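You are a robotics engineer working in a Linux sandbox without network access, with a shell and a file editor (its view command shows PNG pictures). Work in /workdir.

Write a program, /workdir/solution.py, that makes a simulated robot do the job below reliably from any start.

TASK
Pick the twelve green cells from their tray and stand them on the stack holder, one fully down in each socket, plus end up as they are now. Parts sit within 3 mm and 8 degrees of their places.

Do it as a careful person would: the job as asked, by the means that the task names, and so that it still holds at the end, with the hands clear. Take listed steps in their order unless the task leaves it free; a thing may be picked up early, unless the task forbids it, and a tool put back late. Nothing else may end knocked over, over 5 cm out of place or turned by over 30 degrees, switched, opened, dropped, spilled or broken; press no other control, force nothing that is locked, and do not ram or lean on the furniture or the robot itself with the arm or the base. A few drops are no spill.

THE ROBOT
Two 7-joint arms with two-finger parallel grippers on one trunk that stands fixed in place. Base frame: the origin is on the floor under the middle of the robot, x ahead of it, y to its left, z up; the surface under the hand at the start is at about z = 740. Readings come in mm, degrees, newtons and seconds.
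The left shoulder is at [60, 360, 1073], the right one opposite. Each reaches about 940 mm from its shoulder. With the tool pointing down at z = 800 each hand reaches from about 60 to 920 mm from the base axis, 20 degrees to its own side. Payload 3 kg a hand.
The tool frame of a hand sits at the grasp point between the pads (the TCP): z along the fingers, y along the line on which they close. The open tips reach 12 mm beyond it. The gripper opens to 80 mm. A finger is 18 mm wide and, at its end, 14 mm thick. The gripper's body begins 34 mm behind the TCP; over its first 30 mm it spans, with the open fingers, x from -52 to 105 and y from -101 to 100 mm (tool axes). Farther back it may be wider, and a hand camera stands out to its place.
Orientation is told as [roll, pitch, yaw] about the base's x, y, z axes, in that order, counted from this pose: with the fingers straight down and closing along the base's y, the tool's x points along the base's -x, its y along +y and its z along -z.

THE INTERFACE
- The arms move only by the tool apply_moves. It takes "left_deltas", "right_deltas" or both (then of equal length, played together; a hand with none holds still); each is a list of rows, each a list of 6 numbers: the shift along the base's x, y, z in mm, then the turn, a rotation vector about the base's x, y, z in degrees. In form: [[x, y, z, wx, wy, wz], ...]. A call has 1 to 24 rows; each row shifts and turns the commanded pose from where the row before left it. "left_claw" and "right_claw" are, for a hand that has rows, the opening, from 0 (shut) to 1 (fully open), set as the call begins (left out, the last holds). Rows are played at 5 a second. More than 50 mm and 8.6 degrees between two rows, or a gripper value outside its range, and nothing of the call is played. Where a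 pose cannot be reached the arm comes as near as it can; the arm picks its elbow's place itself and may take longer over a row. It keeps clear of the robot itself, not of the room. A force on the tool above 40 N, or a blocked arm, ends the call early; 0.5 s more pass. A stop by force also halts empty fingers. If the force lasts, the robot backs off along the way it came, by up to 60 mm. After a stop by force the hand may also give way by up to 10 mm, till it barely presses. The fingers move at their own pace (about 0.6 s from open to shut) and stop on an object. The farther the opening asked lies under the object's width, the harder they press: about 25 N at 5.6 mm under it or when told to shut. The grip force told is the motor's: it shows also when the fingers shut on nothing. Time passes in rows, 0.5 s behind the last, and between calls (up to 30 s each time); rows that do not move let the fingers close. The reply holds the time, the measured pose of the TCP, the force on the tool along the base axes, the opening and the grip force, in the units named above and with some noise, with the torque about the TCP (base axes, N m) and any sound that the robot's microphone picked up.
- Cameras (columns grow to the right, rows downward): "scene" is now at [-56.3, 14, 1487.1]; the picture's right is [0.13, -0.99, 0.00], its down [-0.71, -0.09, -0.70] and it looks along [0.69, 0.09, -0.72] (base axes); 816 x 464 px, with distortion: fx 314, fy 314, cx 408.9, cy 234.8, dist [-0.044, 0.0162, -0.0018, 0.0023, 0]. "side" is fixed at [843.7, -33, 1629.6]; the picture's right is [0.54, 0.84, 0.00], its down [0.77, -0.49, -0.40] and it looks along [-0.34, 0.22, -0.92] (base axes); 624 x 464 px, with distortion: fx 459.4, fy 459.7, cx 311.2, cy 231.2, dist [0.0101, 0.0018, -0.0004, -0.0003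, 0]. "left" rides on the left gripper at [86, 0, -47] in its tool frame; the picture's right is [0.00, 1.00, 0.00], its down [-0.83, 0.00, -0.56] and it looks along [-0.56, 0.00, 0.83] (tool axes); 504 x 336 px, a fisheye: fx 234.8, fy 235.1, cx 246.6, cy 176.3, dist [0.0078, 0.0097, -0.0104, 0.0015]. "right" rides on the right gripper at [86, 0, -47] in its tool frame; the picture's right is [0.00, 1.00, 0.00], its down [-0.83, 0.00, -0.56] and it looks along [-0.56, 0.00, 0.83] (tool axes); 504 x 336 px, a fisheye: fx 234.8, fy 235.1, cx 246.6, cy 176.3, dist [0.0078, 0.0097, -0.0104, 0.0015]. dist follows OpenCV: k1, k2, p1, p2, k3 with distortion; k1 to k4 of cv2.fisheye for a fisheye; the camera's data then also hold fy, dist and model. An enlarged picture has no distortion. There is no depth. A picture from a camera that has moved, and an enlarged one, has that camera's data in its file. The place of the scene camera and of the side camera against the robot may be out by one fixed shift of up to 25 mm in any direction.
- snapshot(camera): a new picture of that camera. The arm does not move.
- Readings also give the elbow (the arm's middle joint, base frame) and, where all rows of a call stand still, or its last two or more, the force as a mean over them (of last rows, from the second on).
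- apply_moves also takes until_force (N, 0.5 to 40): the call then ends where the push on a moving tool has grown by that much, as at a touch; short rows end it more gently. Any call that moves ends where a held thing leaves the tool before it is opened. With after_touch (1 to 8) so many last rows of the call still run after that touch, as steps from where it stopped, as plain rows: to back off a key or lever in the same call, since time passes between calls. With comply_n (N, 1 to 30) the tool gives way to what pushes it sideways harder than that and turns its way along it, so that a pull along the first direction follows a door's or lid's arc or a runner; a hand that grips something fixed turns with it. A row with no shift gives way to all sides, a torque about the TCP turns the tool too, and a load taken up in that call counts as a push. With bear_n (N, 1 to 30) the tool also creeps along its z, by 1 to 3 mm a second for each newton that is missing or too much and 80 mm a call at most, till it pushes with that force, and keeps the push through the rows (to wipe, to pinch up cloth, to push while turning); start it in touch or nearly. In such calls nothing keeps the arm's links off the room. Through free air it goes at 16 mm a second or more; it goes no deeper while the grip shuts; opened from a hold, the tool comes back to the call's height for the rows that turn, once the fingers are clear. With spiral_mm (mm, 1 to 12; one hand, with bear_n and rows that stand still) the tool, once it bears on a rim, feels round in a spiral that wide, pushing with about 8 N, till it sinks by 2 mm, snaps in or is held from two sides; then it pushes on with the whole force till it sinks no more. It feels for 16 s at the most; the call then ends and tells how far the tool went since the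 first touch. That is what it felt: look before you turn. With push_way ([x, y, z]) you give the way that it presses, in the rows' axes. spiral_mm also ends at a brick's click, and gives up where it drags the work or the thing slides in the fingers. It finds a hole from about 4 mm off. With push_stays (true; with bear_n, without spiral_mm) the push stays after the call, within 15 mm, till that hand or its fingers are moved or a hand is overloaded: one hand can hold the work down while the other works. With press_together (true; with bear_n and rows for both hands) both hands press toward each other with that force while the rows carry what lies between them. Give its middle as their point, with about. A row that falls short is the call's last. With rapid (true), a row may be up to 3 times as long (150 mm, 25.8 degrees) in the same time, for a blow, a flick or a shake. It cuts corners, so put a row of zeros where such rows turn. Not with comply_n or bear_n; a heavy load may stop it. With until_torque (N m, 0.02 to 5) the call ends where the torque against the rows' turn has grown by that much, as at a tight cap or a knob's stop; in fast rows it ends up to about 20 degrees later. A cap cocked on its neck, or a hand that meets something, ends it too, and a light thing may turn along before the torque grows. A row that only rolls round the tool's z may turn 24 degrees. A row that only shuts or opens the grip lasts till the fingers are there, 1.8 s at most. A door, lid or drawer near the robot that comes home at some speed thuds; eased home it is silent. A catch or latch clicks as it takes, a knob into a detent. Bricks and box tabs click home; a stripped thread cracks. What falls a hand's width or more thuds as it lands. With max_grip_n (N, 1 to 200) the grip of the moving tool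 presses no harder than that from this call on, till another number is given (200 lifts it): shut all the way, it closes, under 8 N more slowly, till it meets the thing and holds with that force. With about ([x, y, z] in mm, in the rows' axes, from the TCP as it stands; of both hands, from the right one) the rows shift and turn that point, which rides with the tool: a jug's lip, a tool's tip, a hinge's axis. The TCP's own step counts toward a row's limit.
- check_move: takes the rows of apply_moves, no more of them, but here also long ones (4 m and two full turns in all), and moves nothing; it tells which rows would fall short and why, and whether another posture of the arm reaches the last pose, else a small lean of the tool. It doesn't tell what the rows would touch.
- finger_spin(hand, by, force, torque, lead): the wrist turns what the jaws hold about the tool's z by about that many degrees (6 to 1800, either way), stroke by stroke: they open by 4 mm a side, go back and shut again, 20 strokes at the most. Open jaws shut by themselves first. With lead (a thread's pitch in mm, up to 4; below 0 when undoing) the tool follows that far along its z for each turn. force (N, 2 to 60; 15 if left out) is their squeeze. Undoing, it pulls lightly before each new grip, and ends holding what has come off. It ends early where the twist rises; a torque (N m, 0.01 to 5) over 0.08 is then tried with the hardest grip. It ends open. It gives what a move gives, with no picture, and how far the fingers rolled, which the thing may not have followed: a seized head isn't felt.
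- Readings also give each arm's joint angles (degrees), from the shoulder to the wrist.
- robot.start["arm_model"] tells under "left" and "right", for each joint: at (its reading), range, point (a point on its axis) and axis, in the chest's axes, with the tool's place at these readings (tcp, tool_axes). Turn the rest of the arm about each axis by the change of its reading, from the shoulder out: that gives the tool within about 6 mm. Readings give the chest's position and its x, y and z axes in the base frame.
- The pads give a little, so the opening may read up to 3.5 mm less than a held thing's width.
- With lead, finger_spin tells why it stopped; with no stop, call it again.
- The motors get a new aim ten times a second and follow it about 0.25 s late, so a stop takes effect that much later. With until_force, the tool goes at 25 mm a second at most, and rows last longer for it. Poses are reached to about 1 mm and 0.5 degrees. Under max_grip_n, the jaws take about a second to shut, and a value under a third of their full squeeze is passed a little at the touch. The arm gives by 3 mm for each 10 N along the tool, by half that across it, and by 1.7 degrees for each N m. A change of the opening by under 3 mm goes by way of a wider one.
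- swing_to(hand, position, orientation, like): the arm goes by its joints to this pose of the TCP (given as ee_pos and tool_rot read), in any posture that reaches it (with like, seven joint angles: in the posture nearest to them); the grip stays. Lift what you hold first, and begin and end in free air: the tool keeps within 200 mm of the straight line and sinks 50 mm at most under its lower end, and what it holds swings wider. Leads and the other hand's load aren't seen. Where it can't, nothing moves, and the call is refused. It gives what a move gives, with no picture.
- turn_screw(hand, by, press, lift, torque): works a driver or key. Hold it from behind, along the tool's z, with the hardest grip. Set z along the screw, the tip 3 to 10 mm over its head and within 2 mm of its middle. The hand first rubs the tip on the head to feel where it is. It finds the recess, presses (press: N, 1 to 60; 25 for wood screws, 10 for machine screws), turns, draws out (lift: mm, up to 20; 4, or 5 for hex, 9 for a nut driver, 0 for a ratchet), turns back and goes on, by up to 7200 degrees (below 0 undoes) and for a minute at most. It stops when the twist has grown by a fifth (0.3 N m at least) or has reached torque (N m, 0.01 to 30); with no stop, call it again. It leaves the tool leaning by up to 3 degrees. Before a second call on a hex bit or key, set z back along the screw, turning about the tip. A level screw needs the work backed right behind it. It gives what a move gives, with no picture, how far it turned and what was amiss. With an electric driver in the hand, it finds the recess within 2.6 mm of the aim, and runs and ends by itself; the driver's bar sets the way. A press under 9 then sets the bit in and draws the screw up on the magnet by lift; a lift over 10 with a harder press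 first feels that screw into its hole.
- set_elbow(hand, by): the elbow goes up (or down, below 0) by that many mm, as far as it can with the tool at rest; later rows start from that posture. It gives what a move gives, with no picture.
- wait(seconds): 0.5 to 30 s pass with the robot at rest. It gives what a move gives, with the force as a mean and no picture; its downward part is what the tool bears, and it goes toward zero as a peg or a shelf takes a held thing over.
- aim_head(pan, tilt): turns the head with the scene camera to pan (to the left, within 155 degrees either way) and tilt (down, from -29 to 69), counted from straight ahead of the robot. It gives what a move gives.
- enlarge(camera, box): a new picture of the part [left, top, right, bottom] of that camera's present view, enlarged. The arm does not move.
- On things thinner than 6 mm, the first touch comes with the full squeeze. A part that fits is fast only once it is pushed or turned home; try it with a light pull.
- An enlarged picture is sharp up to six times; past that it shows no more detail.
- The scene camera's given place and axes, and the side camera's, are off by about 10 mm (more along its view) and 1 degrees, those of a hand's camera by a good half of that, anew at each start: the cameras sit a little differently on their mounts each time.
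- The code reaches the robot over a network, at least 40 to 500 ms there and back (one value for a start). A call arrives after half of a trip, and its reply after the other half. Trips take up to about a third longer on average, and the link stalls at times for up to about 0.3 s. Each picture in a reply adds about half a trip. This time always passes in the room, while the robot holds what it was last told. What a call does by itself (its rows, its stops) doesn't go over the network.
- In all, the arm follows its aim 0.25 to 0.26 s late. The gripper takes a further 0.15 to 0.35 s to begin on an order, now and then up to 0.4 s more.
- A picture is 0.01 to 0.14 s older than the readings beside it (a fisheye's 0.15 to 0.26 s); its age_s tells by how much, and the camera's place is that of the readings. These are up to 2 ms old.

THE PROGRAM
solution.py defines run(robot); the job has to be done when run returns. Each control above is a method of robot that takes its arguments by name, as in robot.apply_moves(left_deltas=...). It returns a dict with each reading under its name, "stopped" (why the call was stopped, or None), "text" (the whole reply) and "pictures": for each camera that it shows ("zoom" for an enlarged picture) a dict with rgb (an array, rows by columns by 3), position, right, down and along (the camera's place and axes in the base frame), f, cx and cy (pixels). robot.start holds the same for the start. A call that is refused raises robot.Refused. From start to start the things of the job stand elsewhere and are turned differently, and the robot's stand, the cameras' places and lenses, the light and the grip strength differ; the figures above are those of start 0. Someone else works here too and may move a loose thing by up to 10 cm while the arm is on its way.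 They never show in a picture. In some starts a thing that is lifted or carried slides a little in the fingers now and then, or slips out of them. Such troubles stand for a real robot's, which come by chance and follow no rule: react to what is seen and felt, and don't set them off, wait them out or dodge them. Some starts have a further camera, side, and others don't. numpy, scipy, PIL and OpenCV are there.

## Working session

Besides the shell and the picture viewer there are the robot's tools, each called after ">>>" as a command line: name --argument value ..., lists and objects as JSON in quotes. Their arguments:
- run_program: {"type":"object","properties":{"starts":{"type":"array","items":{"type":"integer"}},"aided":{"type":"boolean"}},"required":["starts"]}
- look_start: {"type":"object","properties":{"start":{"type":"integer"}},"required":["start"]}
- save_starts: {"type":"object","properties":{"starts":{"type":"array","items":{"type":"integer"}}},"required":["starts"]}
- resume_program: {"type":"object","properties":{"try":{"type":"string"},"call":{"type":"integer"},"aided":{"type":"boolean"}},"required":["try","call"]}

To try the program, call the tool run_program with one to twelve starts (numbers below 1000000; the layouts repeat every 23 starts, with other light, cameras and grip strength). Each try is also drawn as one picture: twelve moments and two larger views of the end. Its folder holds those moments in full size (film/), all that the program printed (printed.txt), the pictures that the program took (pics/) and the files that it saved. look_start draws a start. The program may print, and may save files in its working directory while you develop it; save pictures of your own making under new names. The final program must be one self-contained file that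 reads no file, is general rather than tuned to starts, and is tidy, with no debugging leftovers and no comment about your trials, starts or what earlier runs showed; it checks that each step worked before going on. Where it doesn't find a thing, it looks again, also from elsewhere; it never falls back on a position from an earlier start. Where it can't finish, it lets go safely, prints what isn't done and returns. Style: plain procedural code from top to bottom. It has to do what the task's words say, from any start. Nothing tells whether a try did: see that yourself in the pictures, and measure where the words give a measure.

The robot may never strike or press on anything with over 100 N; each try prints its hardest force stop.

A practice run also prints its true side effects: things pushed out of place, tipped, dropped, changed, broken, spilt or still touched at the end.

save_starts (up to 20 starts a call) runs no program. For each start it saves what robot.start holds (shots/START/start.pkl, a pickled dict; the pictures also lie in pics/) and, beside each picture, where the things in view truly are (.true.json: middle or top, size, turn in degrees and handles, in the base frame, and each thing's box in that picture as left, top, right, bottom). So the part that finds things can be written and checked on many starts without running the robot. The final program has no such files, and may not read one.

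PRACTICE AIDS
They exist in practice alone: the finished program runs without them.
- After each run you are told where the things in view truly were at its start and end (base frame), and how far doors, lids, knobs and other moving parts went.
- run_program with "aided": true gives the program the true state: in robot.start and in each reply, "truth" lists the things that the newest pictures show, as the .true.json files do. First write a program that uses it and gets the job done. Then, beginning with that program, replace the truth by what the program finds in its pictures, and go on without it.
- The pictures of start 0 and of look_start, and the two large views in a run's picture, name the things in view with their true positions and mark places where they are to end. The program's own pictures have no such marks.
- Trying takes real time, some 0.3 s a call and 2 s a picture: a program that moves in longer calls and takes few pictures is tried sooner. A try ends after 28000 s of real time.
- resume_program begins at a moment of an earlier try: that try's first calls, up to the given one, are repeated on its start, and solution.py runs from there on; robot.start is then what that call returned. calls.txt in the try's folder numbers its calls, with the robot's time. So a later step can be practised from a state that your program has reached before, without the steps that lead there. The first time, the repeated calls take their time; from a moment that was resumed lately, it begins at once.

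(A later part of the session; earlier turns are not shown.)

>>> run_program --starts '[2,16,8,15,20,1,3,4,5,6,9,10]' --aided true

```text
start 2: the program ran to its end; ended at 522 s after 269 calls; force stops 0; side effects: none; picture: runs/012_start2/film.png
truly, at the start (base frame, mm): battery cell middle [460.0, -42.0, 772.0], turned -96.0 degrees; battery cell middle [506.0, -19.0, 772.0], turned 4.0 degrees; battery cell middle [500.0, 155.0, 772.0], turned 111.0 degrees; battery cell middle [809.0, -159.0, 772.0], turned -47.0 degrees; battery cell middle [525.0, 27.0, 772.0], turned 63.0 degrees; battery cell middle [792.0, 172.0, 772.0], turned 19.0 degrees; battery cell middle [497.0, -102.0, 772.0], turned 129.0 degrees; battery cell middle [673.0, 121.0, 776.0], turned 165.0 degrees; battery cell middle [800.0, 97.0, 772.0], turned 126.0 degrees; battery cell middle [540.0, -114.0, 772.0], turned 13.0 degrees; battery cell middle [798.0, -81.0, 772.0], turned 95.0 degrees; battery cell middle [486.0, 84.0, 772.0], turned -150.0 degrees; cell tray middle [688.0, 41.0, 752.0], turned -90.0 degrees; suction cup middle [718.0, -470.0, 830.0], turned -90.0 degrees; suction cup middle [718.0, -491.0, 830.0], turned -90.0 degrees; suction cup middle [718.0, -369.0, 770.0], turned -90.0 degrees
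truly, at the end (base frame, mm): battery cell middle [688.0, -164.0, 788.0], turned -94.0 degrees; battery cell middle [688.0, -205.0, 788.0], turned -14.0 degrees; battery cell middle [706.0, -133.0, 788.0], turned 112.0 degrees; battery cell middle [670.0, -195.0, 788.0], turned -55.0 degrees; battery cell middle [688.0, -185.0, 788.0], turned 64.0 degrees; battery cell middle [706.0, -154.0, 788.0], turned 21.0 degrees; battery cell middle [670.0, -133.0, 788.0], turned 128.0 degrees; battery cell middle [706.0, -195.0, 788.0], turned 167.0 degrees; battery cell middle [688.0, -143.0, 788.0], turned 117.0 degrees; battery cell middle [670.0, -154.0, 788.0], turned 11.0 degrees; battery cell middle [670.0, -174.0, 788.0], turned 97.0 degrees; battery cell middle [706.0, -174.0, 788.0], turned -146.0 degrees; retaining plate middle [718.0, -529.0, 838.0], turned -90.0 degrees; torn suction cup middle [718.0, -567.0, 830.0], turned -90.0 degrees; suction cup middle [718.0, -587.0, 830.0], turned -90.0 degrees; suction cup middle [718.0, -491.0, 830.0], turned -90.0 degrees
calls 270 real s 631 cpu 27

start 16: the program ran to its end; ended at 646 s after 401 calls; force stops 0; side effects: none; picture: runs/012_start16/film.png
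truly, at the start (base frame, mm): battery cell middle [827.0, -133.0, 772.0], turned 22.0 degrees; battery cell middle [847.0, -23.0, 772.0], turned -38.0 degrees; battery cell middle [496.0, -148.0, 772.0], turned 52.0 degrees; battery cell middle [555.0, 124.0, 772.0], turned -102.0 degrees; battery cell middle [593.0, -152.0, 749.0], turned 151.0 degrees; battery cell middle [788.0, 141.0, 772.0], turned 126.0 degrees; battery cell middle [738.0, 177.0, 772.0], turned 18.0 degrees; battery cell middle [649.0, 129.0, 772.0], turned 154.0 degrees; battery cell middle [578.0, 4.0, 772.0], turned -124.0 degrees; battery cell middle [604.0, 156.0, 772.0], turned -63.0 degrees; battery cell middle [556.0, -113.0, 772.0], turned -32.0 degrees; battery cell middle [571.0, 64.0, 772.0], turned 150.0 degrees; suction cup middle [718.0, -419.0, 770.0], turned -90.0 degrees; suction cup middle [718.0, -520.0, 830.0], turned -90.0 degrees; cell tray middle [688.0, -9.0, 752.0], turned -90.0 degrees; suction cup middle [718.0, -541.0, 830.0], turned -90.0 degrees
truly, at the end (base frame, mm): battery cell middle [706.0, -245.0, 788.0], turned 16.0 degrees; battery cell middle [706.0, -224.0, 788.0], turned -51.0 degrees; battery cell middle [670.0, -244.0, 788.0], turned 56.0 degrees; battery cell middle [688.0, -213.0, 788.0], turned -106.0 degrees; battery cell middle [670.0, -203.0, 788.0], turned 62.0 degrees; battery cell middle [706.0, -183.0, 788.0], turned 120.0 degrees; battery cell middle [706.0, -203.0, 788.0], turned 4.0 degrees; battery cell middle [688.0, -234.0, 788.0], turned 155.0 degrees; battery cell middle [670.0, -224.0, 788.0], turned -129.0 degrees; battery cell middle [688.0, -193.0, 788.0], turned -66.0 degrees; battery cell middle [670.0, -183.0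, 788.0], turned -20.0 degrees; battery cell middle [688.0, -254.0, 788.0], turned 150.0 degrees; retaining plate middle [718.0, -579.0, 838.0], turned -90.0 degrees; suction cup middle [718.0, -541.0, 830.0], turned -90.0 degrees; suction cup middle [718.0, -520.0, 830.0], turned -90.0 degrees; torn suction cup middle [718.0, -617.0, 830.0], turned -90.0 degrees
calls 402 real s 786 cpu 41

start 8: the program ran to its end; ended at 546 s after 352 calls; force stops 0; side effects: none; picture: runs/012_start8/film.png
truly, at the start (base frame, mm): battery cell middle [531.0, -70.0, 772.0], turned 41.0 degrees; battery cell middle [812.0, 56.0, 772.0], turned 112.0 degrees; battery cell middle [541.0, 205.0, 772.0], turned 177.0 degrees; battery cell middle [531.0, 72.0, 772.0], turned -126.0 degrees; battery cell middle [549.0, -22.0, 772.0], turned -9.0 degrees; battery cell middle [774.0, 274.0, 772.0], turned -73.0 degrees; battery cell middle [763.0, 323.0, 772.0], turned 121.0 degrees; battery cell middle [825.0, 139.0, 772.0], turned 103.0 degrees; battery cell middle [915.0, 103.0, 772.0], turned -132.0 degrees; battery cell middle [497.0, 8.0, 772.0], turned 5.0 degrees; battery cell middle [496.0, 134.0, 772.0], turned -92.0 degrees; battery cell middle [704.0, 125.0, 776.0], turned 25.0 degrees; suction cup middle [718.0, -370.0, 830.0], turned -90.0 degrees; suction cup middle [718.0, -269.0, 770.0], turned -90.0 degrees; suction cup middle [718.0, -391.0, 830.0], turned -90.0 degrees; cell tray middle [688.0, 141.0, 752.0], turned -90.0 degrees
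truly, at the end (base frame, mm): battery cell middle [688.0, -105.0, 788.0], turned 41.0 degrees; battery cell middle [670.0, -74.0, 788.0], turned 87.0 degrees; battery cell middle [706.0, -74.0, 788.0], turned 178.0 degrees; battery cell middle [688.0, -64.0, 788.0], turned -129.0 degrees; battery cell middle [670.0, -34.0, 788.0], turned -34.0 degrees; battery cell middle [706.0, -54.0, 788.0], turned -91.0 degrees; battery cell middle [706.0, -33.0, 788.0], turned 119.0 degrees; battery cell middle [670.0, -54.0, 788.0], turned 80.0 degrees; battery cell middle [670.0, -95.0, 788.0], turned -146.0 degrees; battery cell middle [688.0, -84.0, 788.0], turned 6.0 degrees; battery cell middle [706.0, -94.0, 788.0], turned -91.0 degrees; battery cell middle [688.0, -43.0, 788.0], turned 12.0 degrees; suction cup middle [718.0, -487.0, 830.0], turned -90.0 degrees; torn suction cup middle [718.0, -467.0, 830.0], turned -90.0 degrees; retaining plate middle [718.0, -429.0, 838.0], turned -90.0 degrees; suction cup middle [718.0, -391.0, 830.0], turned -90.0 degrees
calls 353 real s 674 cpu 38

start 15: the program ran to its end; ended at 417 s after 274 calls; force stops 0; side effects: none; picture: runs/012_start15/film.png
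truly, at the start (base frame, mm): battery cell middle [539.0, 31.0, 772.0], turned 142.0 degrees; battery cell middle [505.0, -26.0, 772.0], turned 106.0 degrees; battery cell middle [830.0, 0.0, 772.0], turned 117.0 degrees; battery cell middle [816.0, -173.0, 772.0], turned 25.0 degrees; battery cell middle [515.0, -101.0, 772.0], turned 163.0 degrees; battery cell middle [582.0, -217.0, 772.0], turned -157.0 degrees; battery cell middle [501.0, -192.0, 772.0], turned 130.0 degrees; battery cell middle [603.0, 93.0, 772.0], turned -138.0 degrees; battery cell middle [875.0, -187.0, 772.0], turned -75.0 degrees; battery cell middle [704.0, -75.0, 776.0], turned -27.0 degrees; battery cell middle [665.0, 113.0, 772.0], turned -88.0 degrees; battery cell middle [580.0, -152.0, 772.0], turned 84.0 degrees; cell tray middle [688.0, -59.0, 752.0], turned -90.0 degrees; suction cup middle [718.0, -570.0, 830.0], turned -90.0 degrees; suction cup middle [718.0, -591.0, 830.0], turned -90.0 degrees; suction cup middle [718.0, -469.0, 770.0], turned -90.0 degrees
truly, at the end (base frame, mm): battery cell middle [706.0, -294.0, 788.0], turned 141.0 degrees; battery cell middle [688.0, -243.0, 788.0], turned 108.0 degrees; battery cell middle [670.0, -274.0, 788.0], turned 87.0 degrees; battery cell middle [670.0, -233.0, 788.0], turned 18.0 degrees; battery cell middle [688.0, -264.0, 788.0], turned 164.0 degrees; battery cell middle [670.0, -294.0, 788.0], turned -153.0 degrees; battery cell middle [688.0, -284.0, 788.0], turned 129.0 degrees; battery cell middle [706.0, -274.0, 788.0], turned -138.0 degrees; battery cell middle [706.0, -233.0, 788.0], turned -77.0 degrees; battery cell middle [688.0, -305.0, 788.0], turned -31.0 degrees; battery cell middle [706.0, -254.0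, 788.0], turned -86.0 degrees; battery cell middle [670.0, -253.0, 788.0], turned 80.0 degrees; suction cup middle [718.0, -570.0, 830.0], turned -90.0 degrees; suction cup middle [718.0, -591.0, 830.0], turned -90.0 degrees; retaining plate middle [718.0, -629.0, 838.0], turned -90.0 degrees; torn suction cup middle [718.0, -667.0, 830.0], turned -90.0 degrees
calls 275 real s 556 cpu 27

start 20: the program ran to its end; ended at 607 s after 341 calls; force stops 0; side effects: none; picture: runs/012_start20/film.png
truly, at the start (base frame, mm): battery cell middle [885.0, -128.0, 772.0], turned -123.0 degrees; battery cell middle [453.0, -20.0, 772.0], turned -94.0 degrees; battery cell middle [565.0, 78.0, 772.0], turned 69.0 degrees; battery cell middle [771.0, 151.0, 772.0], turned 57.0 degrees; battery cell middle [542.0, -166.0, 772.0], turned 161.0 degrees; battery cell middle [553.0, -205.0, 772.0], turned 3.0 degrees; battery cell middle [543.0, 131.0, 772.0], turned 88.0 degrees; battery cell middle [597.0, 140.0, 772.0], turned -82.0 degrees; battery cell middle [736.0, 72.0, 776.0], turned -153.0 degrees; battery cell middle [606.0, -184.0, 772.0], turned 93.0 degrees; battery cell middle [808.0, -84.0, 772.0], turned -169.0 degrees; battery cell middle [781.0, -130.0, 772.0], turned -174.0 degrees; suction cup middle [718.0, -419.0, 770.0], turned -90.0 degrees; suction cup middle [718.0, -520.0, 830.0], turned -90.0 degrees; suction cup middle [718.0, -541.0, 830.0], turned -90.0 degrees; retaining plate middle [718.0, -579.0, 838.0], turned -90.0 degrees
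truly, at the end (base frame, mm): battery cell middle [706.0, -183.0, 788.0], turned -128.0 degrees; battery cell middle [688.0, -214.0, 788.0], turned -101.0 degrees; battery cell middle [688.0, -193.0, 788.0], turned 67.0 degrees; battery cell middle [688.0, -254.0, 788.0], turned 32.0 degrees; battery cell middle [670.0, -183.0, 788.0], turned 150.0 degrees; battery cell middle [670.0, -204.0, 788.0], turned 46.0 degrees; battery cell middle [706.0, -224.0, 788.0], turned 94.0 degrees; battery cell middle [706.0, -244.0, 788.0], turned -85.0 degrees; battery cell middle [688.0, -234.0, 788.0], turned -170.0 degrees; battery cell middle [670.0, -244.0, 788.0], turned 95.0 degrees; battery cell middle [706.0, -203.0, 788.0], turned 179.0 degrees; battery cell middle [670.0, -223.0, 788.0], turned 176.0 degrees; retaining plate middle [718.0, -579.0, 838.0], turned -90.0 degrees; suction cup middle [718.0, -541.0, 830.0], turned -90.0 degrees; suction cup middle [718.0, -520.0, 830.0], turned -90.0 degrees; torn suction cup middle [718.0, -617.0, 830.0], turned -90.0 degrees
calls 342 real s 724 cpu 32

start 1: the program ran to its end; ended at 504 s after 315 calls; force stops 0; side effects: none; picture: runs/012_start1/film.png
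truly, at the start (base frame, mm): battery cell middle [734.0, 125.0, 772.0], turned 92.0 degrees; battery cell middle [517.0, -113.0, 772.0], turned 67.0 degrees; battery cell middle [725.0, -173.0, 772.0], turned -58.0 degrees; battery cell middle [855.0, -238.0, 772.0], turned -65.0 degrees; battery cell middle [684.0, 89.0, 772.0], turned 66.0 degrees; battery cell middle [581.0, -321.0, 772.0], turned 50.0 degrees; battery cell middle [592.0, -221.0, 772.0], turned 90.0 degrees; battery cell middle [500.0, -157.0, 772.0], turned -6.0 degrees; battery cell middle [880.0, -70.0, 772.0], turned 78.0 degrees; battery cell middle [536.0, -172.0, 772.0], turned -173.0 degrees; battery cell middle [633.0, -13.0, 772.0], turned -167.0 degrees; battery cell middle [839.0, -99.0, 772.0], turned 27.0 degrees; cell tray middle [738.0, -59.0, 752.0], turned -90.0 degrees; suction cup middle [768.0, -469.0, 770.0], turned -90.0 degrees; suction cup middle [768.0, -570.0, 830.0], turned -90.0 degrees; suction cup middle [768.0, -591.0, 830.0], turned -90.0 degrees
truly, at the end (base frame, mm): battery cell middle [738.0, -243.0, 788.0], turned 86.0 degrees; battery cell middle [738.0, -284.0, 788.0], turned 69.0 degrees; battery cell middle [720.0, -294.0, 788.0], turned -53.0 degrees; battery cell middle [756.0, -274.0, 788.0], turned -64.0 degrees; battery cell middle [756.0, -294.0, 788.0], turned 71.0 degrees; battery cell middle [720.0, -253.0, 788.0], turned 46.0 degrees; battery cell middle [720.0, -274.0, 788.0], turned 88.0 degrees; battery cell middle [738.0, -305.0, 788.0], turned -30.0 degrees; battery cell middle [756.0, -233.0, 788.0], turned 69.0 degrees; battery cell middle [720.0, -233.0, 788.0], turned -175.0 degrees; battery cell middle [738.0, -263.0,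 788.0], turned -168.0 degrees; battery cell middle [756.0, -253.0, 788.0], turned 26.0 degrees; suction cup middle [768.0, -570.0, 830.0], turned -90.0 degrees; suction cup middle [768.0, -591.0, 830.0], turned -90.0 degrees; retaining plate middle [768.0, -629.0, 838.0], turned -90.0 degrees; torn suction cup middle [768.0, -667.0, 830.0], turned -90.0 degrees
calls 316 real s 640 cpu 27

start 3: the program ran to its end; ended at 537 s after 328 calls; force stops 0; side effects: none; picture: runs/012_start3/film.png
truly, at the start (base frame, mm): battery cell middle [454.0, -28.0, 772.0], turned 82.0 degrees; battery cell middle [507.0, -29.0, 772.0], turned -148.0 degrees; battery cell middle [759.0, 178.0, 772.0], turned 51.0 degrees; battery cell middle [892.0, -68.0, 772.0], turned -17.0 degrees; battery cell middle [562.0, 171.0, 772.0], turned -123.0 degrees; battery cell middle [495.0, 59.0, 772.0], turned -91.0 degrees; battery cell middle [598.0, -227.0, 772.0], turned 28.0 degrees; battery cell middle [810.0, 88.0, 772.0], turned 129.0 degrees; battery cell middle [531.0, -185.0, 772.0], turned 104.0 degrees; battery cell middle [590.0, -184.0, 772.0], turned 125.0 degrees; battery cell middle [480.0, -122.0, 772.0], turned -89.0 degrees; battery cell middle [637.0, -134.0, 772.0], turned 50.0 degrees; cell tray middle [688.0, -9.0, 752.0], turned -90.0 degrees; suction cup middle [718.0, -419.0, 770.0], turned -90.0 degrees; suction cup middle [718.0, -520.0, 830.0], turned -90.0 degrees; suction cup middle [718.0, -541.0, 830.0], turned -90.0 degrees
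truly, at the end (base frame, mm): battery cell middle [688.0, -214.0, 788.0], turned 82.0 degrees; battery cell middle [688.0, -234.0, 788.0], turned -144.0 degrees; battery cell middle [688.0, -193.0, 788.0], turned 33.0 degrees; battery cell middle [706.0, -183.0, 788.0], turned -15.0 degrees; battery cell middle [706.0, -204.0, 788.0], turned -119.0 degrees; battery cell middle [706.0, -244.0, 788.0], turned -95.0 degrees; battery cell middle [670.0, -244.0, 788.0], turned 74.0 degrees; battery cell middle [706.0, -224.0, 788.0], turned 126.0 degrees; battery cell middle [670.0, -183.0, 788.0], turned 104.0 degrees; battery cell middle [670.0, -203.0, 788.0], turned 127.0 degrees; battery cell middle [688.0, -254.0, 788.0], turned -89.0 degrees; battery cell middle [670.0, -224.0, 788.0], turned 47.0 degrees; retaining plate middle [718.0, -579.0, 838.0], turned -90.0 degrees; suction cup middle [718.0, -541.0, 830.0], turned -90.0 degrees; suction cup middle [718.0, -520.0, 830.0], turned -90.0 degrees; torn suction cup middle [718.0, -617.0, 830.0], turned -90.0 degrees
calls 329 real s 643 cpu 26

start 4: the program ran to its end; ended at 539 s after 302 calls; force stops 0; side effects: none; picture: runs/012_start4/film.png
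truly, at the start (base frame, mm): battery cell middle [469.0, -13.0, 772.0], turned 28.0 degrees; battery cell middle [548.0, -84.0, 772.0], turned 138.0 degrees; battery cell middle [901.0, 128.0, 772.0], turned -159.0 degrees; battery cell middle [876.0, -56.0, 772.0], turned 33.0 degrees; battery cell middle [514.0, 86.0, 772.0], turned -108.0 degrees; battery cell middle [597.0, -41.0, 772.0], turned 158.0 degrees; battery cell middle [474.0, 142.0, 772.0], turned -45.0 degrees; battery cell middle [805.0, -143.0, 772.0], turned -72.0 degrees; battery cell middle [567.0, 51.0, 772.0], turned -115.0 degrees; battery cell middle [593.0, 177.0, 772.0], turned -34.0 degrees; battery cell middle [468.0, 104.0, 772.0], turned 88.0 degrees; battery cell middle [746.0, 238.0, 772.0], turned 122.0 degrees; cell tray middle [688.0, 91.0, 752.0], turned -90.0 degrees; suction cup middle [718.0, -319.0, 770.0], turned -90.0 degrees; suction cup middle [718.0, -420.0, 830.0], turned -90.0 degrees; suction cup middle [718.0, -441.0, 830.0], turned -90.0 degrees
truly, at the end (base frame, mm): battery cell middle [688.0, -134.0, 788.0], turned 28.0 degrees; battery cell middle [670.0, -84.0, 788.0], turned 138.0 degrees; battery cell middle [670.0, -104.0, 788.0], turned 172.0 degrees; battery cell middle [706.0, -83.0, 788.0], turned 24.0 degrees; battery cell middle [687.0, -114.0, 788.0], turned -117.0 degrees; battery cell middle [670.0, -124.0, 788.0], turned 155.0 degrees; battery cell middle [706.0, -124.0, 788.0], turned -45.0 degrees; battery cell middle [670.0, -144.0, 788.0], turned -66.0 degrees; battery cell middle [688.0, -155.0, 788.0], turned -113.0 degrees; battery cell middle [688.0, -94.0, 788.0], turned -40.0 degrees; battery cell middle [706.0, -144.0,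 788.0], turned 30.0 degrees; battery cell middle [706.0, -103.0, 788.0], turned 115.0 degrees; suction cup middle [718.0, -537.0, 830.0], turned -90.0 degrees; torn suction cup middle [718.0, -517.0, 830.0], turned -90.0 degrees; retaining plate middle [718.0, -479.0, 838.0], turned -90.0 degrees; suction cup middle [718.0, -441.0, 830.0], turned -90.0 degrees
calls 303 real s 667 cpu 29

start 5: the program ran to its end; ended at 1209 s after 719 calls; force stops 1, the hardest at 40 N; side effects: none; picture: runs/012_start5/film.png
truly, at the start (base frame, mm): battery cell middle [467.0, 45.0, 772.0], turned -42.0 degrees; battery cell middle [580.0, -32.0, 772.0], turned 119.0 degrees; battery cell middle [445.0, 91.0, 772.0], turned 164.0 degrees; battery cell middle [552.0, 119.0, 772.0], turned -118.0 degrees; battery cell middle [872.0, 61.0, 772.0], turned 82.0 degrees; battery cell middle [797.0, -2.0, 772.0], turned 135.0 degrees; battery cell middle [573.0, 231.0, 772.0], turned -44.0 degrees; battery cell middle [625.0, -31.0, 772.0], turned 65.0 degrees; battery cell middle [587.0, -70.0, 772.0], turned 83.0 degrees; battery cell middle [767.0, 278.0, 772.0], turned -133.0 degrees; battery cell middle [549.0, 190.0, 772.0], turned 177.0 degrees; battery cell middle [823.0, -95.0, 772.0], turned 108.0 degrees; suction cup middle [718.0, -319.0, 770.0], turned -90.0 degrees; suction cup middle [718.0, -420.0, 830.0], turned -90.0 degrees; suction cup middle [718.0, -441.0, 830.0], turned -90.0 degrees; cell tray middle [688.0, 91.0, 752.0], turned -90.0 degrees
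truly, at the end (base frame, mm): battery cell middle [688.0, -134.0, 788.0], turned -28.0 degrees; battery cell middle [670.0, -103.0, 788.0], turned 100.0 degrees; battery cell middle [706.0, -83.0, 788.0], turned 178.0 degrees; battery cell middle [688.0, -155.0, 788.0], turned -122.0 degrees; battery cell middle [670.0, -144.0, 788.0], turned 57.0 degrees; battery cell middle [706.0, -103.0, 788.0], turned 151.0 degrees; battery cell middle [688.0, -93.0, 788.0], turned -43.0 degrees; battery cell middle [706.0, -144.0, 788.0], turned -123.0 degrees; battery cell middle [670.0, -124.0, 788.0], turned 81.0 degrees; battery cell middle [670.0, -83.0, 788.0], turned -156.0 degrees; battery cell middle [688.0, -114.0, 788.0], turned 158.0 degrees; battery cell middle [706.0, -124.0, 788.0], turned 98.0 degrees; suction cup middle [718.0, -537.0, 830.0], turned -90.0 degrees; torn suction cup middle [718.0, -517.0, 830.0], turned -90.0 degrees; retaining plate middle [718.0, -479.0, 838.0], turned -90.0 degrees; scrap tray middle [718.0, -669.0, 757.0], turned -90.0 degrees
calls 720 real s 1578 cpu 98

start 6: the program ran to its end; ended at 524 s after 313 calls; force stops 0; side effects: none; picture: runs/012_start6/film.png
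truly, at the start (base frame, mm): battery cell middle [861.0, -3.0, 772.0], turned -70.0 degrees; battery cell middle [726.0, 123.0, 772.0], turned -90.0 degrees; battery cell middle [467.0, 9.0, 772.0], turned 86.0 degrees; battery cell middle [561.0, 50.0, 772.0], turned -27.0 degrees; battery cell middle [572.0, -232.0, 772.0], turned -59.0 degrees; battery cell middle [500.0, -203.0, 772.0], turned -100.0 degrees; battery cell middle [810.0, 3.0, 772.0], turned -116.0 degrees; battery cell middle [803.0, -88.0, 772.0], turned -60.0 degrees; battery cell middle [546.0, -127.0, 772.0], turned -133.0 degrees; battery cell middle [667.0, 133.0, 772.0], turned 150.0 degrees; battery cell middle [817.0, -179.0, 772.0], turned -38.0 degrees; battery cell middle [555.0, 128.0, 772.0], turned 37.0 degrees; suction cup middle [718.0, -419.0, 770.0], turned -90.0 degrees; cell tray middle [688.0, -9.0, 752.0], turned -90.0 degrees; suction cup middle [718.0, -520.0, 830.0], turned -90.0 degrees; suction cup middle [718.0, -541.0, 830.0], turned -90.0 degrees
truly, at the end (base frame, mm): battery cell middle [706.0, -183.0, 788.0], turned -94.0 degrees; battery cell middle [706.0, -224.0, 788.0], turned -86.0 degrees; battery cell middle [688.0, -214.0, 788.0], turned 84.0 degrees; battery cell middle [688.0, -234.0, 788.0], turned -26.0 degrees; battery cell middle [670.0, -244.0, 788.0], turned -63.0 degrees; battery cell middle [670.0, -183.0, 788.0], turned -97.0 degrees; battery cell middle [688.0, -255.0, 788.0], turned -131.0 degrees; battery cell middle [706.0, -204.0, 788.0], turned -79.0 degrees; battery cell middle [670.0, -204.0, 788.0], turned -128.0 degrees; battery cell middle [688.0, -193.0, 788.0], turned 151.0 degrees; battery cell middle [670.0, -224.0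, 788.0], turned -42.0 degrees; battery cell middle [706.0, -245.0, 788.0], turned 33.0 degrees; retaining plate middle [718.0, -579.0, 838.0], turned -90.0 degrees; suction cup middle [718.0, -541.0, 830.0], turned -90.0 degrees; suction cup middle [718.0, -520.0, 830.0], turned -90.0 degrees; torn suction cup middle [718.0, -617.0, 830.0], turned -90.0 degrees
calls 314 real s 638 cpu 29

start 9: the program ran to its end; ended at 1060 s after 688 calls; force stops 0; side effects: none; picture: runs/012_start9/film.png
truly, at the start (base frame, mm): battery cell middle [516.0, -208.0, 772.0], turned -151.0 degrees; battery cell middle [809.0, 69.0, 772.0], turned 83.0 degrees; battery cell middle [696.0, -132.0, 772.0], turned 128.0 degrees; battery cell middle [776.0, -169.0, 772.0], turned -109.0 degrees; battery cell middle [851.0, -3.0, 772.0], turned -44.0 degrees; battery cell middle [691.0, 156.0, 772.0], turned -1.0 degrees; battery cell middle [638.0, 173.0, 772.0], turned -176.0 degrees; battery cell middle [479.0, -114.0, 772.0], turned 72.0 degrees; battery cell middle [525.0, 109.0, 772.0], turned 92.0 degrees; battery cell middle [499.0, 52.0, 772.0], turned 70.0 degrees; battery cell middle [519.0, -168.0, 772.0], turned -26.0 degrees; battery cell middle [775.0, 143.0, 772.0], turned -169.0 degrees; cell tray middle [688.0, -9.0, 752.0], turned -90.0 degrees; suction cup middle [718.0, -419.0, 770.0], turned -90.0 degrees
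truly, at the end (base frame, mm): battery cell middle [670.0, -183.0, 788.0], turned 152.0 degrees; battery cell middle [688.0, -214.0, 788.0], turned 63.0 degrees; battery cell middle [670.0, -224.0, 788.0], turned 129.0 degrees; battery cell middle [670.0, -203.0, 788.0], turned -115.0 degrees; battery cell middle [706.0, -203.0, 788.0], turned -58.0 degrees; battery cell middle [706.0, -244.0, 788.0], turned -6.0 degrees; battery cell middle [670.0, -244.0, 788.0], turned -178.0 degrees; battery cell middle [688.0, -255.0, 788.0], turned 75.0 degrees; battery cell middle [688.0, -193.0, 788.0], turned 87.0 degrees; battery cell middle [499.0, 52.0, 772.0], turned 70.0 degrees; battery cell middle [688.0, -234.0, 788.0], turned -29.0 degrees; battery cell middle [706.0, -224.0, 788.0], turned -169.0 degrees; retaining plate middle [718.0, -579.0, 838.0], turned -90.0 degrees; suction cup middle [718.0, -541.0, 830.0], turned -90.0 degrees; suction cup middle [718.0, -520.0, 830.0], turned -90.0 degrees; suction cup middle [718.0, -419.0, 770.0], turned -90.0 degrees
calls 689 real s 1440 cpu 100

start 10: the program ran to its end; ended at 461 s after 307 calls; force stops 0; side effects: none; picture: runs/012_start10/film.png
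truly, at the start (base frame, mm): battery cell middle [889.0, 180.0, 772.0], turned -60.0 degrees; battery cell middle [843.0, 277.0, 772.0], turned 81.0 degrees; battery cell middle [808.0, -131.0, 772.0], turned -82.0 degrees; battery cell middle [472.0, 115.0, 772.0], turned 144.0 degrees; battery cell middle [532.0, 124.0, 772.0], turned -41.0 degrees; battery cell middle [463.0, -74.0, 772.0], turned 163.0 degrees; battery cell middle [548.0, -136.0, 772.0], turned -178.0 degrees; battery cell middle [522.0, -51.0, 772.0], turned -117.0 degrees; battery cell middle [849.0, 43.0, 772.0], turned 136.0 degrees; battery cell middle [533.0, 209.0, 772.0], turned -165.0 degrees; battery cell middle [488.0, 20.0, 772.0], turned 115.0 degrees; battery cell middle [531.0, 30.0, 772.0], turned -178.0 degrees; suction cup middle [718.0, -420.0, 830.0], turned -90.0 degrees; suction cup middle [718.0, -441.0, 830.0], turned -90.0 degrees; suction cup middle [718.0, -319.0, 770.0], turned -90.0 degrees; retaining plate middle [718.0, -479.0, 838.0], turned -90.0 degrees
truly, at the end (base frame, mm): battery cell middle [706.0, -83.0, 788.0], turned -73.0 degrees; battery cell middle [670.0, -144.0, 788.0], turned 49.0 degrees; battery cell middle [670.0, -124.0, 788.0], turned -79.0 degrees; battery cell middle [706.0, -124.0, 788.0], turned 144.0 degrees; battery cell middle [706.0, -144.0, 788.0], turned -37.0 degrees; battery cell middle [688.0, -114.0, 788.0], turned 168.0 degrees; battery cell middle [670.0, -103.0, 788.0], turned 177.0 degrees; battery cell middle [688.0, -155.0, 788.0], turned -120.0 degrees; battery cell middle [670.0, -83.0, 788.0], turned 105.0 degrees; battery cell middle [706.0, -103.0, 788.0], turned -166.0 degrees; battery cell middle [688.0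, -93.0, 788.0], turned 114.0 degrees; battery cell middle [688.0, -134.0, 788.0], turned -177.0 degrees; suction cup middle [718.0, -537.0, 830.0], turned -90.0 degrees; torn suction cup middle [718.0, -517.0, 830.0], turned -90.0 degrees; retaining plate middle [718.0, -479.0, 838.0], turned -90.0 degrees; suction cup middle [718.0, -441.0, 830.0], turned -90.0 degrees
calls 308 real s 590 cpu 26
```

```bash
cd /workdir && python3 rep.py 012 30
```

```text
== 012_start1 {'put': 4, 'straight': 9, 't': '499.9', 'n': 12, '1.5': 3}
#315 Done.
== 012_start2 {'put': 2, 'straight': 9, 't': '517.0', 'n': 12, '1.5': 3}
#209 take right insert [675.9 120. 804.6] fit [-4. 1.1 4.7] 0.71 [ 0. 0. -2.]
#245 held [0.7 0.1 5. ] change [0.6 0.3 5. ] [0. 0.6 0. ] 0.95
#269 Done.
== 012_start3 {'put': 3, 'straight': 5, 't': '533.5', 'n': 12, '1.5': 2, '2.5': 5}
#328 Done.
== 012_start4 {'put': 3, 'straight': 8, 't': '534.1', 'n': 12, '2.5': 2, '1.5': 2}
#302 Done.
== 012_start5 {'put': 9, 't': '1204.4', 'n': 12, 'straight': 6, '1.5': 5, '2.5': 1}
#51 no grip right [ 790. -455. 749.] [0. 1. 0.]
#69 no grip right [ 790. -455. 749.] [0. 1. 0.]
#81 [call 81 apply_moves stopped: row 7 (right hand): the held thing left the tool; ]
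#81 not done row 7 (right hand): the held thing left the tool;  0.1 [642. -72. 905. 0. -0. 0.]
#83 seated 0 t 160.5
#100 no grip right [582. -8. 749.] [-0.7 0.7 0. ]
#100 no grip right [ 790. -455. 749.] [0. 1. 0.]
#121 lying [580.9 -7. 749. ] [-0.71 0.7 -0. ] 1.0
#121 no grip after look right [581. -7. 749.] [-0.7 0.7 -0. ]
#121 no grip right [ 790. -455. 749.] [0. 1. 0.]
#125 lying [580.2 -7.1 749.1] [-0.71 0.7 -0. ] 1.0
#125 no grip after look right [580. -7. 749.] [-0.7 0.7 -0. ]
#146 lying [580.6 -7.2 748.9] [-0.71 0.7 -0. ] 1.0
#149 take right lay [580.6 -7.2 748.9] fit [-0.1 -0.1 0.5] 1.0 [ 0. 15. -45.]
#158 put lay [ 540. -320. 748.9] [ -0. 15. -70.] off by [-0.1 0.8 0.6]
#164 lying [ 553.7 -353.4 748.8] [ 0.35 -0.94 -0. ] 0.57
#168 take right stand [ 553.7 -353.4 748.8] fit [-2. 4.8 0.8] 0.75 [ 0. -17. 110.]
#176 held [12.6 -0. 3.1] change [-3.2 -0.3 2.4] [ 0.1 -0.8 0.4] 0.92
#178 [call 178 apply_moves stopped: row 4 (right hand): the arm was blocked (hand on something outside); ]
#178 put stand [ 540. -340. 772.4] [ -3. 73. -16.] off by [ 5.5 7.2 12.2]
#181 spot not free [ 500. -380. 772.]
#187 [call 187 apply_moves stopped: row 6 (right hand): the force on the tool passed its limit at 40 N (the readings are from after the stop); the com
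#188 [call 188 apply_moves stopped: row 1 (right hand): the arm was blocked (hand on something outside); ]
#188 put stand [ 500. -400. 772.4] [ -3. 73. -23.] off by [ 2.1 -2. 47.1]
#188 not done row 1 (right hand): the arm was blocked (hand on something outside);  17.2 [ 510. -405. 846. -2. 74. -22.]
#189 [call 189 apply_moves stopped: row 1 (right hand): the arm was blocked (hand on something outside); ]
#191 [call 191 apply_moves stopped: row 2 (right hand): the arm was blocked; ]
#191 no grip right [ 790. -455. 749.] [0. 1. 0.]
#210 no grip right [ 790. -455. 749.] [0. 1. 0.]
#230 no grip right [ 790. -455. 749.] [0. 1. 0.]
== 012_start6 {'put': 4, 'straight': 11, 't': '520.5', 'n': 12, '1.5': 1}
#313 Done.
== 012_start8 {'put': 6, 'straight': 9, 't': '542.0', 'n': 12, '2.5': 1, '1.5': 2}
#33 cells 13 lying 1 t 73.6
#33 no grip right [ 785. -409. 748.] [0. 1. 0.]
#51 no grip right [ 785. -409. 748.] [0. 1. 0.]
#58 take left stand [705.6 125.4 803.9] fit [-3.7 0.5 4.8] 0.76 [ 0. 0. -20.]
#69 no grip right [ 785. -409. 748.] [0. 1. 0.]
#86 no grip right [ 785. -409. 748.] [0. 1. 0.]
#102 no grip right [ 785. -409. 748.] [0. 1. 0.]
#119 no grip right [ 785. -409. 748.] [0. 1. 0.]
#135 no grip right [ 785. -409. 748.] [0. 1. 0.]
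#155 no grip right [ 785. -409. 748.] [0. 1. 0.]
#171 no grip right [ 785. -409. 748.] [0. 1. 0.]
#188 no grip right [ 785. -409. 748.] [0. 1. 0.]
#209 no grip right [ 785. -409. 748.] [0. 1. 0.]
#226 no grip right [ 785. -409. 748.] [0. 1. 0.]
#244 no grip right [ 785. -409. 748.] [0. 1. 0.]
#262 no grip right [ 785. -409. 748.] [0. 1. 0.]
#281 no grip right [ 785. -409. 748.] [0. 1. 0.]
#299 no grip right [ 785. -409. 748.] [0. 1. 0.]
#315 no grip right [ 785. -409. 748.] [0. 1. 0.]
#334 no grip right [ 785. -409. 748.] [0. 1. 0.]
#352 Done.
== 012_start9 {'put': 8, '1.5': 8, 't': '640.9', 'n': 8, 'straight': 3}
#75 polarity -0.04 -0.05
#75 lying [660. 169.5 749.7] [-0.91 0.41 -0. ] 0.22
#79 take left lay [660. 169.5 749.7] fit [ 0.2 -0. -0.1] 0.21 [ 0. 0. -204.]
#154 no grip right [ 641. -174. 750.] [0. 1. 0.]
#158 lying [ 498.6 -174. 749.7] [-0.97 -0.25 0. ] 0.18
#161 take right lay [ 498.6 -174. 749.7] fit [-3.7 -1.1 12. ] 0.21 [ 0. 0. 15.]
#179 no grip right [ 641. -174. 750.] [0. 1. 0.]
#197 no grip right [ 641. -174. 750.] [0. 1. 0.]
#215 no grip right [ 641. -174. 750.] [0. 1. 0.]
#218 not there right
#234 no grip right [ 641. -174. 750.] [0. 1. 0.]
#237 not there right
#253 no grip right [ 641. -174. 750.] [0. 1. 0.]
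#259 polarity -0.57 -0.39
#259 lying [521.5 48.6 749.7] [ 0.99 -0.16 -0. ] 0.2
#262 take left lay [521.5 48.6 749.7] fit [-0.6 -0.1 1.4] 0.14 [ 0. 0. -189.]
#279 no grip right [ 641. -174. 750.] [0. 1. 0.]
#283 not there right
#301 seated 8 t 463.9
#301 search 1
#306 not there right
#327 not done None 33.4 [ 800. -238. 906. -2. 0. -0.]
#329 no grip right [ 705. -245. 806.] [0. 0. 1.]
#348 seated 8 t 524.8
#366 no grip right [ 642. -174. 750.] [0. 1. 0.]
#366 no grip right [ 705. -245. 806.] [0. 0. 1.]
#393 not done None 33.2 [ 800. -239. 906. 0. -0. -0.]
#395 no grip right [ 705. -223. 806.] [0. 0. 1.]
#420 not done None 33.5 [ 800. -240. 906. -0. 0. -1.]
#439 seated 8 t 640.9
== 012_start10 {'put': 3, '1.5': 5, 't': '457.1', 'n': 12, 'straight': 6, '2.5': 1}
#307 Done.
== 012_start15 {'put': 2, 'straight': 8, 't': '413.2', 'n': 12, '1.5': 4}
#125 take right insert [706. -74.4 804.8] fit [-4.9 -0.4 6.5] 0.68 [0. 0. 4.]
#274 Done.
== 012_start16 {'put': 5, '1.5': 3, 't': '641.9', 'n': 12, 'straight': 7, '2.5': 2}
#35 cells 12 lying 1 t 81.9
#35 no grip right [ 610. -125. 749.] [0.5 0.9 0. ]
#56 lying [ 578.4 -180.8 748.7] [-0.47 -0.88 0. ] 0.92
#59 take right lay [ 578.4 -180.8 748.7] fit [-0.3 -0. 0.5] 0.93 [ 0. 0. 62.]
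#67 put lay [ 500. -300. 748.8] [-0. -0. 47.] off by [-0.9 0.8 0.3]
#73 lying [ 520.5 -277. 754.6] [ 0.68 0.73 -0. ] 0.61
#76 take right lay [ 520.5 -277. 754.6] fit [ 1.3 1.2 -6.1] 0.76 [ 0. 0. 47.]
#77 missed row 3 (right hand): the force on the tool changed by as much as was asked; the commanded pose now lies on the row's line, as far along as t
#100 lying [ 524.8 -272.9 748.8] [ 0.68 0.73 -0. ] 0.61
#103 take right lay [ 524.8 -272.9 748.8] fit [ 0.1 0.3 -3.6] 0.61 [ 0. 0. 47.]
#104 missed row 3 (right hand): the force on the tool changed by as much as was asked; the commanded pose now lies on the row's line, as far along as 
#127 lying [ 475.1 -325.3 754.5] [-0.68 -0.73 0.02] 0.77
#130 take right stand [ 475.1 -325.3 754.5] fit [ 1.1 1.2 -3.8] 0.9 [ 0. -17. 47.]
#139 put stand [ 480. -320. 772.3] [ 1. 73. 6.] off by [-0.2 -0.1 -0.4]
#401 Done.
== 012_start20 {'put': 4, 'straight': 7, 't': '602.6', 'n': 12, '1.5': 4, '2.5': 1}
#41 take left stand [738.5 70.2 804.9] fit [-3.4 1.2 4.2] 0.75 [ 0. 0. -23.]
#190 [call 190 apply_moves stopped: row 7 (right hand): the held thing left the tool; ]
#190 not done row 7 (right hand): the held thing left the tool;  0.1 [486. -45. 904. 0. -0. 1.]
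#194 seated 6 t 349.4
#341 Done.
```

```bash
cd /workdir && cat load.py mont.py calls.py && cat runs/012_start9/dev.txt | cut -c1-150 | head -90
```

```text
import glob,pickle,json,numpy as np
np.set_printoptions(suppress=True,precision=2,linewidth=170)
exec(''.join(open(f).read() for f in sorted(glob.glob('/workdir/src/[a-y]_*.py'))))
def start_view(st,h):
    c=st['pictures'][h];v=make_view(c,h,st[h+'_ee_pos'],st[h+'_tool_rot'])
    m=(v.axes.T@(c['position']-v.tcp),v.axes.T@np.array([c['right'],c['down'],c['along']]).T)
    return place_camera(v,m),m
def truth(s):
    th={}
    for f in glob.glob(f'/workdir/shots/{s}/pics/*.true.json'):
        for t in json.load(open(f))['things']: th[(t['name'],tuple(t['centre']))]=t
    return list(th.values())
def overlay(rgb,v,cells,col=(255,0,0),k=1):
    im=cv2.resize(np.ascontiguousarray(rgb),None,fx=k,fy=k,interpolation=cv2.INTER_CUBIC) if k!=1 else rgb.copy()
    for c in cells:
        for u in project(v,outline_of(v,c)[0]):
            if abs(u).max()<3000: cv2.circle(im,tuple(((u+.5)*k-.5).round().astype(int).tolist()),1,col,-1)
    return im
import re,os
def load_log(d):
    log=pickle.load(open(d+'/log.pkl','rb'))
    for n,k,o in log:
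        for p in (o.get('pictures') or {}).values(): p['png']=p.pop('rgb')
    return log
def pic(p):
    return {**p,'rgb':cv2.imdecode(p['png'],cv2.IMREAD_COLOR)}
class Replay:
    "feeds the logged replies to the program"
    class Refused(Exception):pass
    def __init__(s,log): s.log=log;s.i=0;s.start=s.dec(log[0][2])
    def dec(s,o):
        o=dict(o)
        if o.get('pictures'):o['pictures']={k:pic(p) for k,p in o['pictures'].items()}
        return o
    def __getattr__(s,name):
        def f(**kw):
            s.i+=1
            if s.i>=len(s.log) or s.log[s.i][0]!=name: raise StopIteration((s.i,name))
            return s.dec(s.log[s.i][2])
        return f
def run_setup(d):
    "mounts and holder of a run"
    f=d+'/job.pkl'
    if os.path.exists(f): return pickle.load(open(f,'rb'))[:2]
def views_of(d,kinds=('snapshot',),log=None):
    log=log or load_log(d);mount,H=run_setup(d);st=log[0][2]
    for i,(n,k,o) in enumerate(log):
        if 'left_ee_pos' in o: st=o
        if n in kinds:
            h=k['camera'];p=pic(list(o['pictures'].values())[0])
            v=place_camera(make_view(p,h,st[h+'_ee_pos'],st[h+'_tool_rot']),mount[h]);v.rgb=p['rgb'];v.i=i;v.truth=o.get('truth');v.width=st[h+'_width'];v.H=H
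            yield v
def crop(v,P,r=30,k=3,img=None):
    u=project(v,np.asarray(P,float)).round().astype(int);img=v.rgb if img is None else img
    im=np.pad(img,((r,r),(r,r),(0,0)))[max(u[1],0):max(u[1],0)+2*r,max(u[0],0):max(u[0],0)+2*r]
    im=cv2.resize(im,None,fx=k,fy=k,interpolation=cv2.INTER_CUBIC);cv2.circle(im,(r*k+1,r*k+1),2,(255,0,0),-1);return im
import sys
from PIL import Image, ImageDraw
def mont(files,out,cols=3,scale=1.0,label=True):
    ims=[Image.open(f).convert('RGB') if isinstance(f,str) else Image.fromarray(f) for f in files]
    ims=[i.resize((int(i.width*scale),int(i.height*scale)),Image.LANCZOS) if scale!=1 else i for i in ims]
    w=max(i.width for i in ims);h=max(i.height for i in ims)
    rows=(len(ims)+cols-1)//cols
    M=Image.new('RGB',(w*cols,h*rows))
    for k,i in enumerate(ims):
        if label and isinstance(files[k],str): ImageDraw.Draw(i).text((3,3),files[k].split('/')[-1],fill=(255,255,0))
        M.paste(i,((k%cols)*w,(k//cols)*h))
    M.save(out)
if __name__=='__main__':
    mont(sys.argv[4:],sys.argv[1],int(sys.argv[2]),float(sys.argv[3]))
exec(open('load.py').read())
import sys
log=load_log(sys.argv[1]);a,b=int(sys.argv[2]),int(sys.argv[3])
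for i,(n,k,o) in list(enumerate(log))[a:b]:
    h='left' if 'left_deltas' in k else 'right'
    if n=='apply_moves':
        r=np.array(k[h+'_deltas']);print(i,h[0],'%.1f'%o['time_s'],len(r),r.sum(0)[:3].round(1),{x:y for x,y in k.items() if 'deltas' not in x},'->',o[h+'_ee_pos'],o[h+'_tool_rot'],'F',o[h+'_wrist_force'],'w',o[h+'_width'],(o['stopped'] or '')[:90])
    elif n=='check_move': print(i,'check',h[0],np.array(k[h+'_deltas']).sum(0).round(),o['text'][:int(sys.argv[4]) if len(sys.argv)>4 else 110].replace('\n',' '))
    else: print(i,n,k)
#11 calibrated right 4 [ 85.1   -7.99 -49.29] [ 688.32 -218.7   770.7     0.65] 0.99
#21 calibrated left 3 [ 91.3    3.68 -60.02] [ 688.32 -218.7   770.7     0.65] 0.95
#35 cells 12 lying 0 t 78.1
#42 take left stand [809.2  69.5 805.7] fit [-0.1 -0.1 -0.8] 0.91 [   0.   10. -201.]
#49 held [  2.1  -0.  -10.5] change [-0.7 -0.1  0.5] [-0.1  0.2 -0. ] 0.86
#51 put stand [560.  -40.  773.2] [   0.   10. -219.] off by [ 0.1  1.2 -1.4]
#60 take left stand [775.8 142.6 805.7] fit [ 0.4 -0.1 -1.8] 0.98 [  0.   0. -17.]
#67 held [ 0.3  0.1 -7.5] change [ 0.4 -0.2 -0.6] [0.1 0.2 0. ] 0.87
#69 put stand [580.  140.  773.2] [  0.   0. -23.] off by [ 0.5  1.  -0.9]
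#75 polarity -0.04 -0.05
#75 lying [660.  169.5 749.7] [-0.91  0.41 -0.  ] 0.22
#79 take left lay [660.  169.5 749.7] fit [ 0.2 -0.  -0.1] 0.21 [   0.    0. -204.]
#87 take right insert [638.8 173.  805.7] fit [-0.4 -0.3 -0.2] 0.97 [0. 0. 3.]
#92 held [-0.6 -0.2  4.5] change [-0.3 -0.  -0.2] [-0.  0. -0.] 0.88
#97   socket 1.5 [ 1.4  0.2 -3.6  0.1 -0.2  0. ] deepest -4.8 True
#100 seated 1 t 182.6
#106 take right insert [ 695.8 -131.8  805.7] fit [ 0.4 -0.2 -0.1] 0.97 [ 0.  0. -0.]
#110 held [-0.4 -0.1  5.6] change [ 0.5 -0.2 -0.2] [ 0.   0.1 -0. ] 0.86
#114   socket 1.5 [-0.6  0.5 -6.2  0.   0.1 -0.4] deepest -6.0 True
#117 seated 2 t 204.7
#123 take right insert [ 775.5 -169.3  805.7] fit [ 0.6  0.4 -0.7] 0.93 [0. 0. 5.]
#128 held [0.2 0.1 3.9] change [ 0.6 -0.5 -1.2] [ 0.  -1.4  0. ] 0.84
#133   socket 1.5 [ 1.1 -0.6 -4.1 -0.1  0.1 -0.4] deepest -2.9 True
#137 seated 3 t 230.5
#143 take right insert [ 516.2 -209.1  805.7] fit [-0.3  0.8 -0.4] 0.98 [ 0.  0. 58.]
#148 held [-0.4 -0.1  5.3] change [ 0.2 -0.3 -0.6] [-0.  -0.8  0. ] 0.85
#151   socket straight [-0.3 -0.2 -5.4 -0.1 -0.1 -0.2] deepest -4.9 True
#154 seated 4 t 254.4
#154 no grip right [ 641. -174.  750.] [0. 1. 0.]
#158 polarity -0.41 0.25
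#158 lying [ 498.6 -174.   749.7] [-0.97 -0.25  0.  ] 0.18
#161 take right lay [ 498.6 -174.   749.7] fit [-3.7 -1.1 12. ] 0.21 [ 0.  0. 15.]
#167 take right insert [ 478.9 -114.8  805.7] fit [ 0.5 -0.1 -0.4] 0.97 [0. 0. 0.]
#171 held [ 0.1 -0.   4.8] change [ 1.2 -0.4 -1.3] [0.4 0.4 0. ] 0.88
#176   socket 1.5 [ 0.2  0.4 -2.2 -0.2 -0.1 -0.2] deepest -4.0 True
#179 seated 5 t 287.0
#179 no grip right [ 641. -174.  750.] [0. 1. 0.]
#185 take right insert [ 519.  -168.9  805.7] fit [-0.5  0.2  0.1] 0.97 [0. 0. 3.]
#190 held [ 0.2 -0.   4.5] change [-0.8 -0.3  0.5] [-0.4  0.2  0. ] 0.89
#194   socket 1.5 [ 0.5 -2.2 -4.5  0.2 -0.5  0.1] deepest -5.6 True
#197 seated 6 t 312.0
#197 no grip right [ 641. -174.  750.] [0. 1. 0.]
#203 take right insert [559.8 -40.5 805.7] fit [ 0.5  0.6 -0.3] 0.97 [0. 0. 3.]
#207 held [-0.  -0.1  4.6] change [ 0.2 -0.3 -0.8] [0.2 0.5 0. ] 0.84
#212   socket 1.5 [ 0.8  1.3 -3.1 -0.4 -0.2 -0.2] deepest -4.3 True
#215 seated 7 t 337.6
#215 no grip right [ 641. -174.  750.] [0. 1. 0.]
#218 not there right
#224 take right insert [524.6 108.6 805.7] fit [ 0.4  0.1 -0.4] 0.97 [0. 0. 5.]
#228 held [0.4 0.2 4.3] change [ 1.  -0.6 -1. ] [0.4 0.5 0. ] 0.88
#231   socket straight [-0.  -1.1 -4.   0.2 -0.2 -0.3] deepest -3.6 True
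#234 seated 8 t 364.8
#234 no grip right [ 641. -174.  750.] [0. 1. 0.]
#237 not there right
#243 take right stand [580.6 141.5 805.7] fit [-0.7  0.1  0.6] 0.91 [ 0.  0. 44.]
#249 held [ 0.5 -0.1 -8.2] change [ 0.5 -0.6  0. ] [ 0.3  0.1 -0. ] 0.86
#251 put stand [560.  200.  773.2] [ 0.  0. 48.] off by [-0.8 -0.9  0.9]
#253 no grip right [ 641. -174.  750.] [0. 1. 0.]
#259 polarity -0.57 -0.39
#259 lying [521.5  48.6 749.7] [ 0.99 -0.16 -0.  ] 0.2
#262 take left lay [521.5  48.6 749.7] fit [-0.6 -0.1  1.4] 0.14 [   0.    0. -189.]
#269 take left stand [689.7 155.8 805.7] fit [ 0.6  0.1 -0.8] 0.94 [  0.   0. -18.]
#275 held [ 0.6 -0.1 -7.5] change [-0.1 -0.   0. ] [0.3 0.  0. ] 0.9
#277 put stand [620.  140.  773.2] [ -0.   1. -21.] off by [ 1.2 -0.9 -0.5]
#279 no grip right [ 641. -174.  750.] [0. 1. 0.]
#283 not there right
#289 take right insert [621.7 138.7 805.7] fit [-0.6  0.7 -0.8] 0.84 [0. 0. 2.]
#293 held [-0.8  0.1  5.1] change [ 1.  -0.4 -1.1] [ 0.1 -0.8  0. ] 0.81
#298   socket 1.5 [ 1.  -1.5 -3.7 -0.1 -0.1 -0.2] deepest -4.4 True
#301 seated 8 t 463.9
#301 search 1
#306 not there right
#312 take right insert [559.6 199.8 805.7] fit [ 0.  -0.1 -0.3] 0.97 [ 0.  0. -2.]
#316 held [ 0.3 -0.   3.8] change [ 0.5 -0.4 -0.9] [ 0.2 -1.3  0. ] 0.85
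#319 held [ 0.9 -0.4  2.9] change [ 0.8 -0.1 -0.7] [ 0.3 -0.   0. ] 0.89
#323 held [ 1.7 -0.5  2.2] change [-1.2  0.1  1.1] [-0.3  0.  -0. ] 0.89
#325 put stand [ 800.  -240.   773.2] [-1.  0. -0.] off by [-0.7  0.8  0.2]
#327   not done None 33.4 [ 800. -238.  906.   -2.    0.   -0.]
#329 seated 9 t 499.7
#329 no grip right [ 705. -245.  806.] [0. 0. 1.]
#335 take right insert [ 799.1 -238.7  805.7] fit [ 0.9 -0.4 -0.6] 0.96 [ 0.  0. -1.]
#339 held [ 0.4 -0.   4.4] change [ 1.3 -0.4 -1.6] [0.3 0.6 0. ] 0.88
#344   socket 1.5 [ 0.  -1.9 -5.2 -0.1 -0.4 -0.2] deepest -3.2 True
#348 seated 8 t 524.8
#355 take right stand [850.3  -2.2 805.7] fit [ 0.6 -0.7 -1. ] 0.78 [  0.  28. 204.]
#362 held [ 5.3  0.1 -9.8] change [-0.2 -0.4  0.1] [-0.1 -0.7 -0. ] 0.9
#364 put stand [ 800.  -200.   773.2] [ -1.  28. 192.] off by [ 1.8  2.1 -0.7]
#366 no grip right [ 642. -174.  750.] [0. 1. 0.]
#366 no grip right [ 705. -245.  806.] [0. 0. 1.]
#373 take right insert [ 801.1 -197.4  805.7] fit [ 0.7 -1.  -0.1] 0.94 [0. 0. 2.]
```

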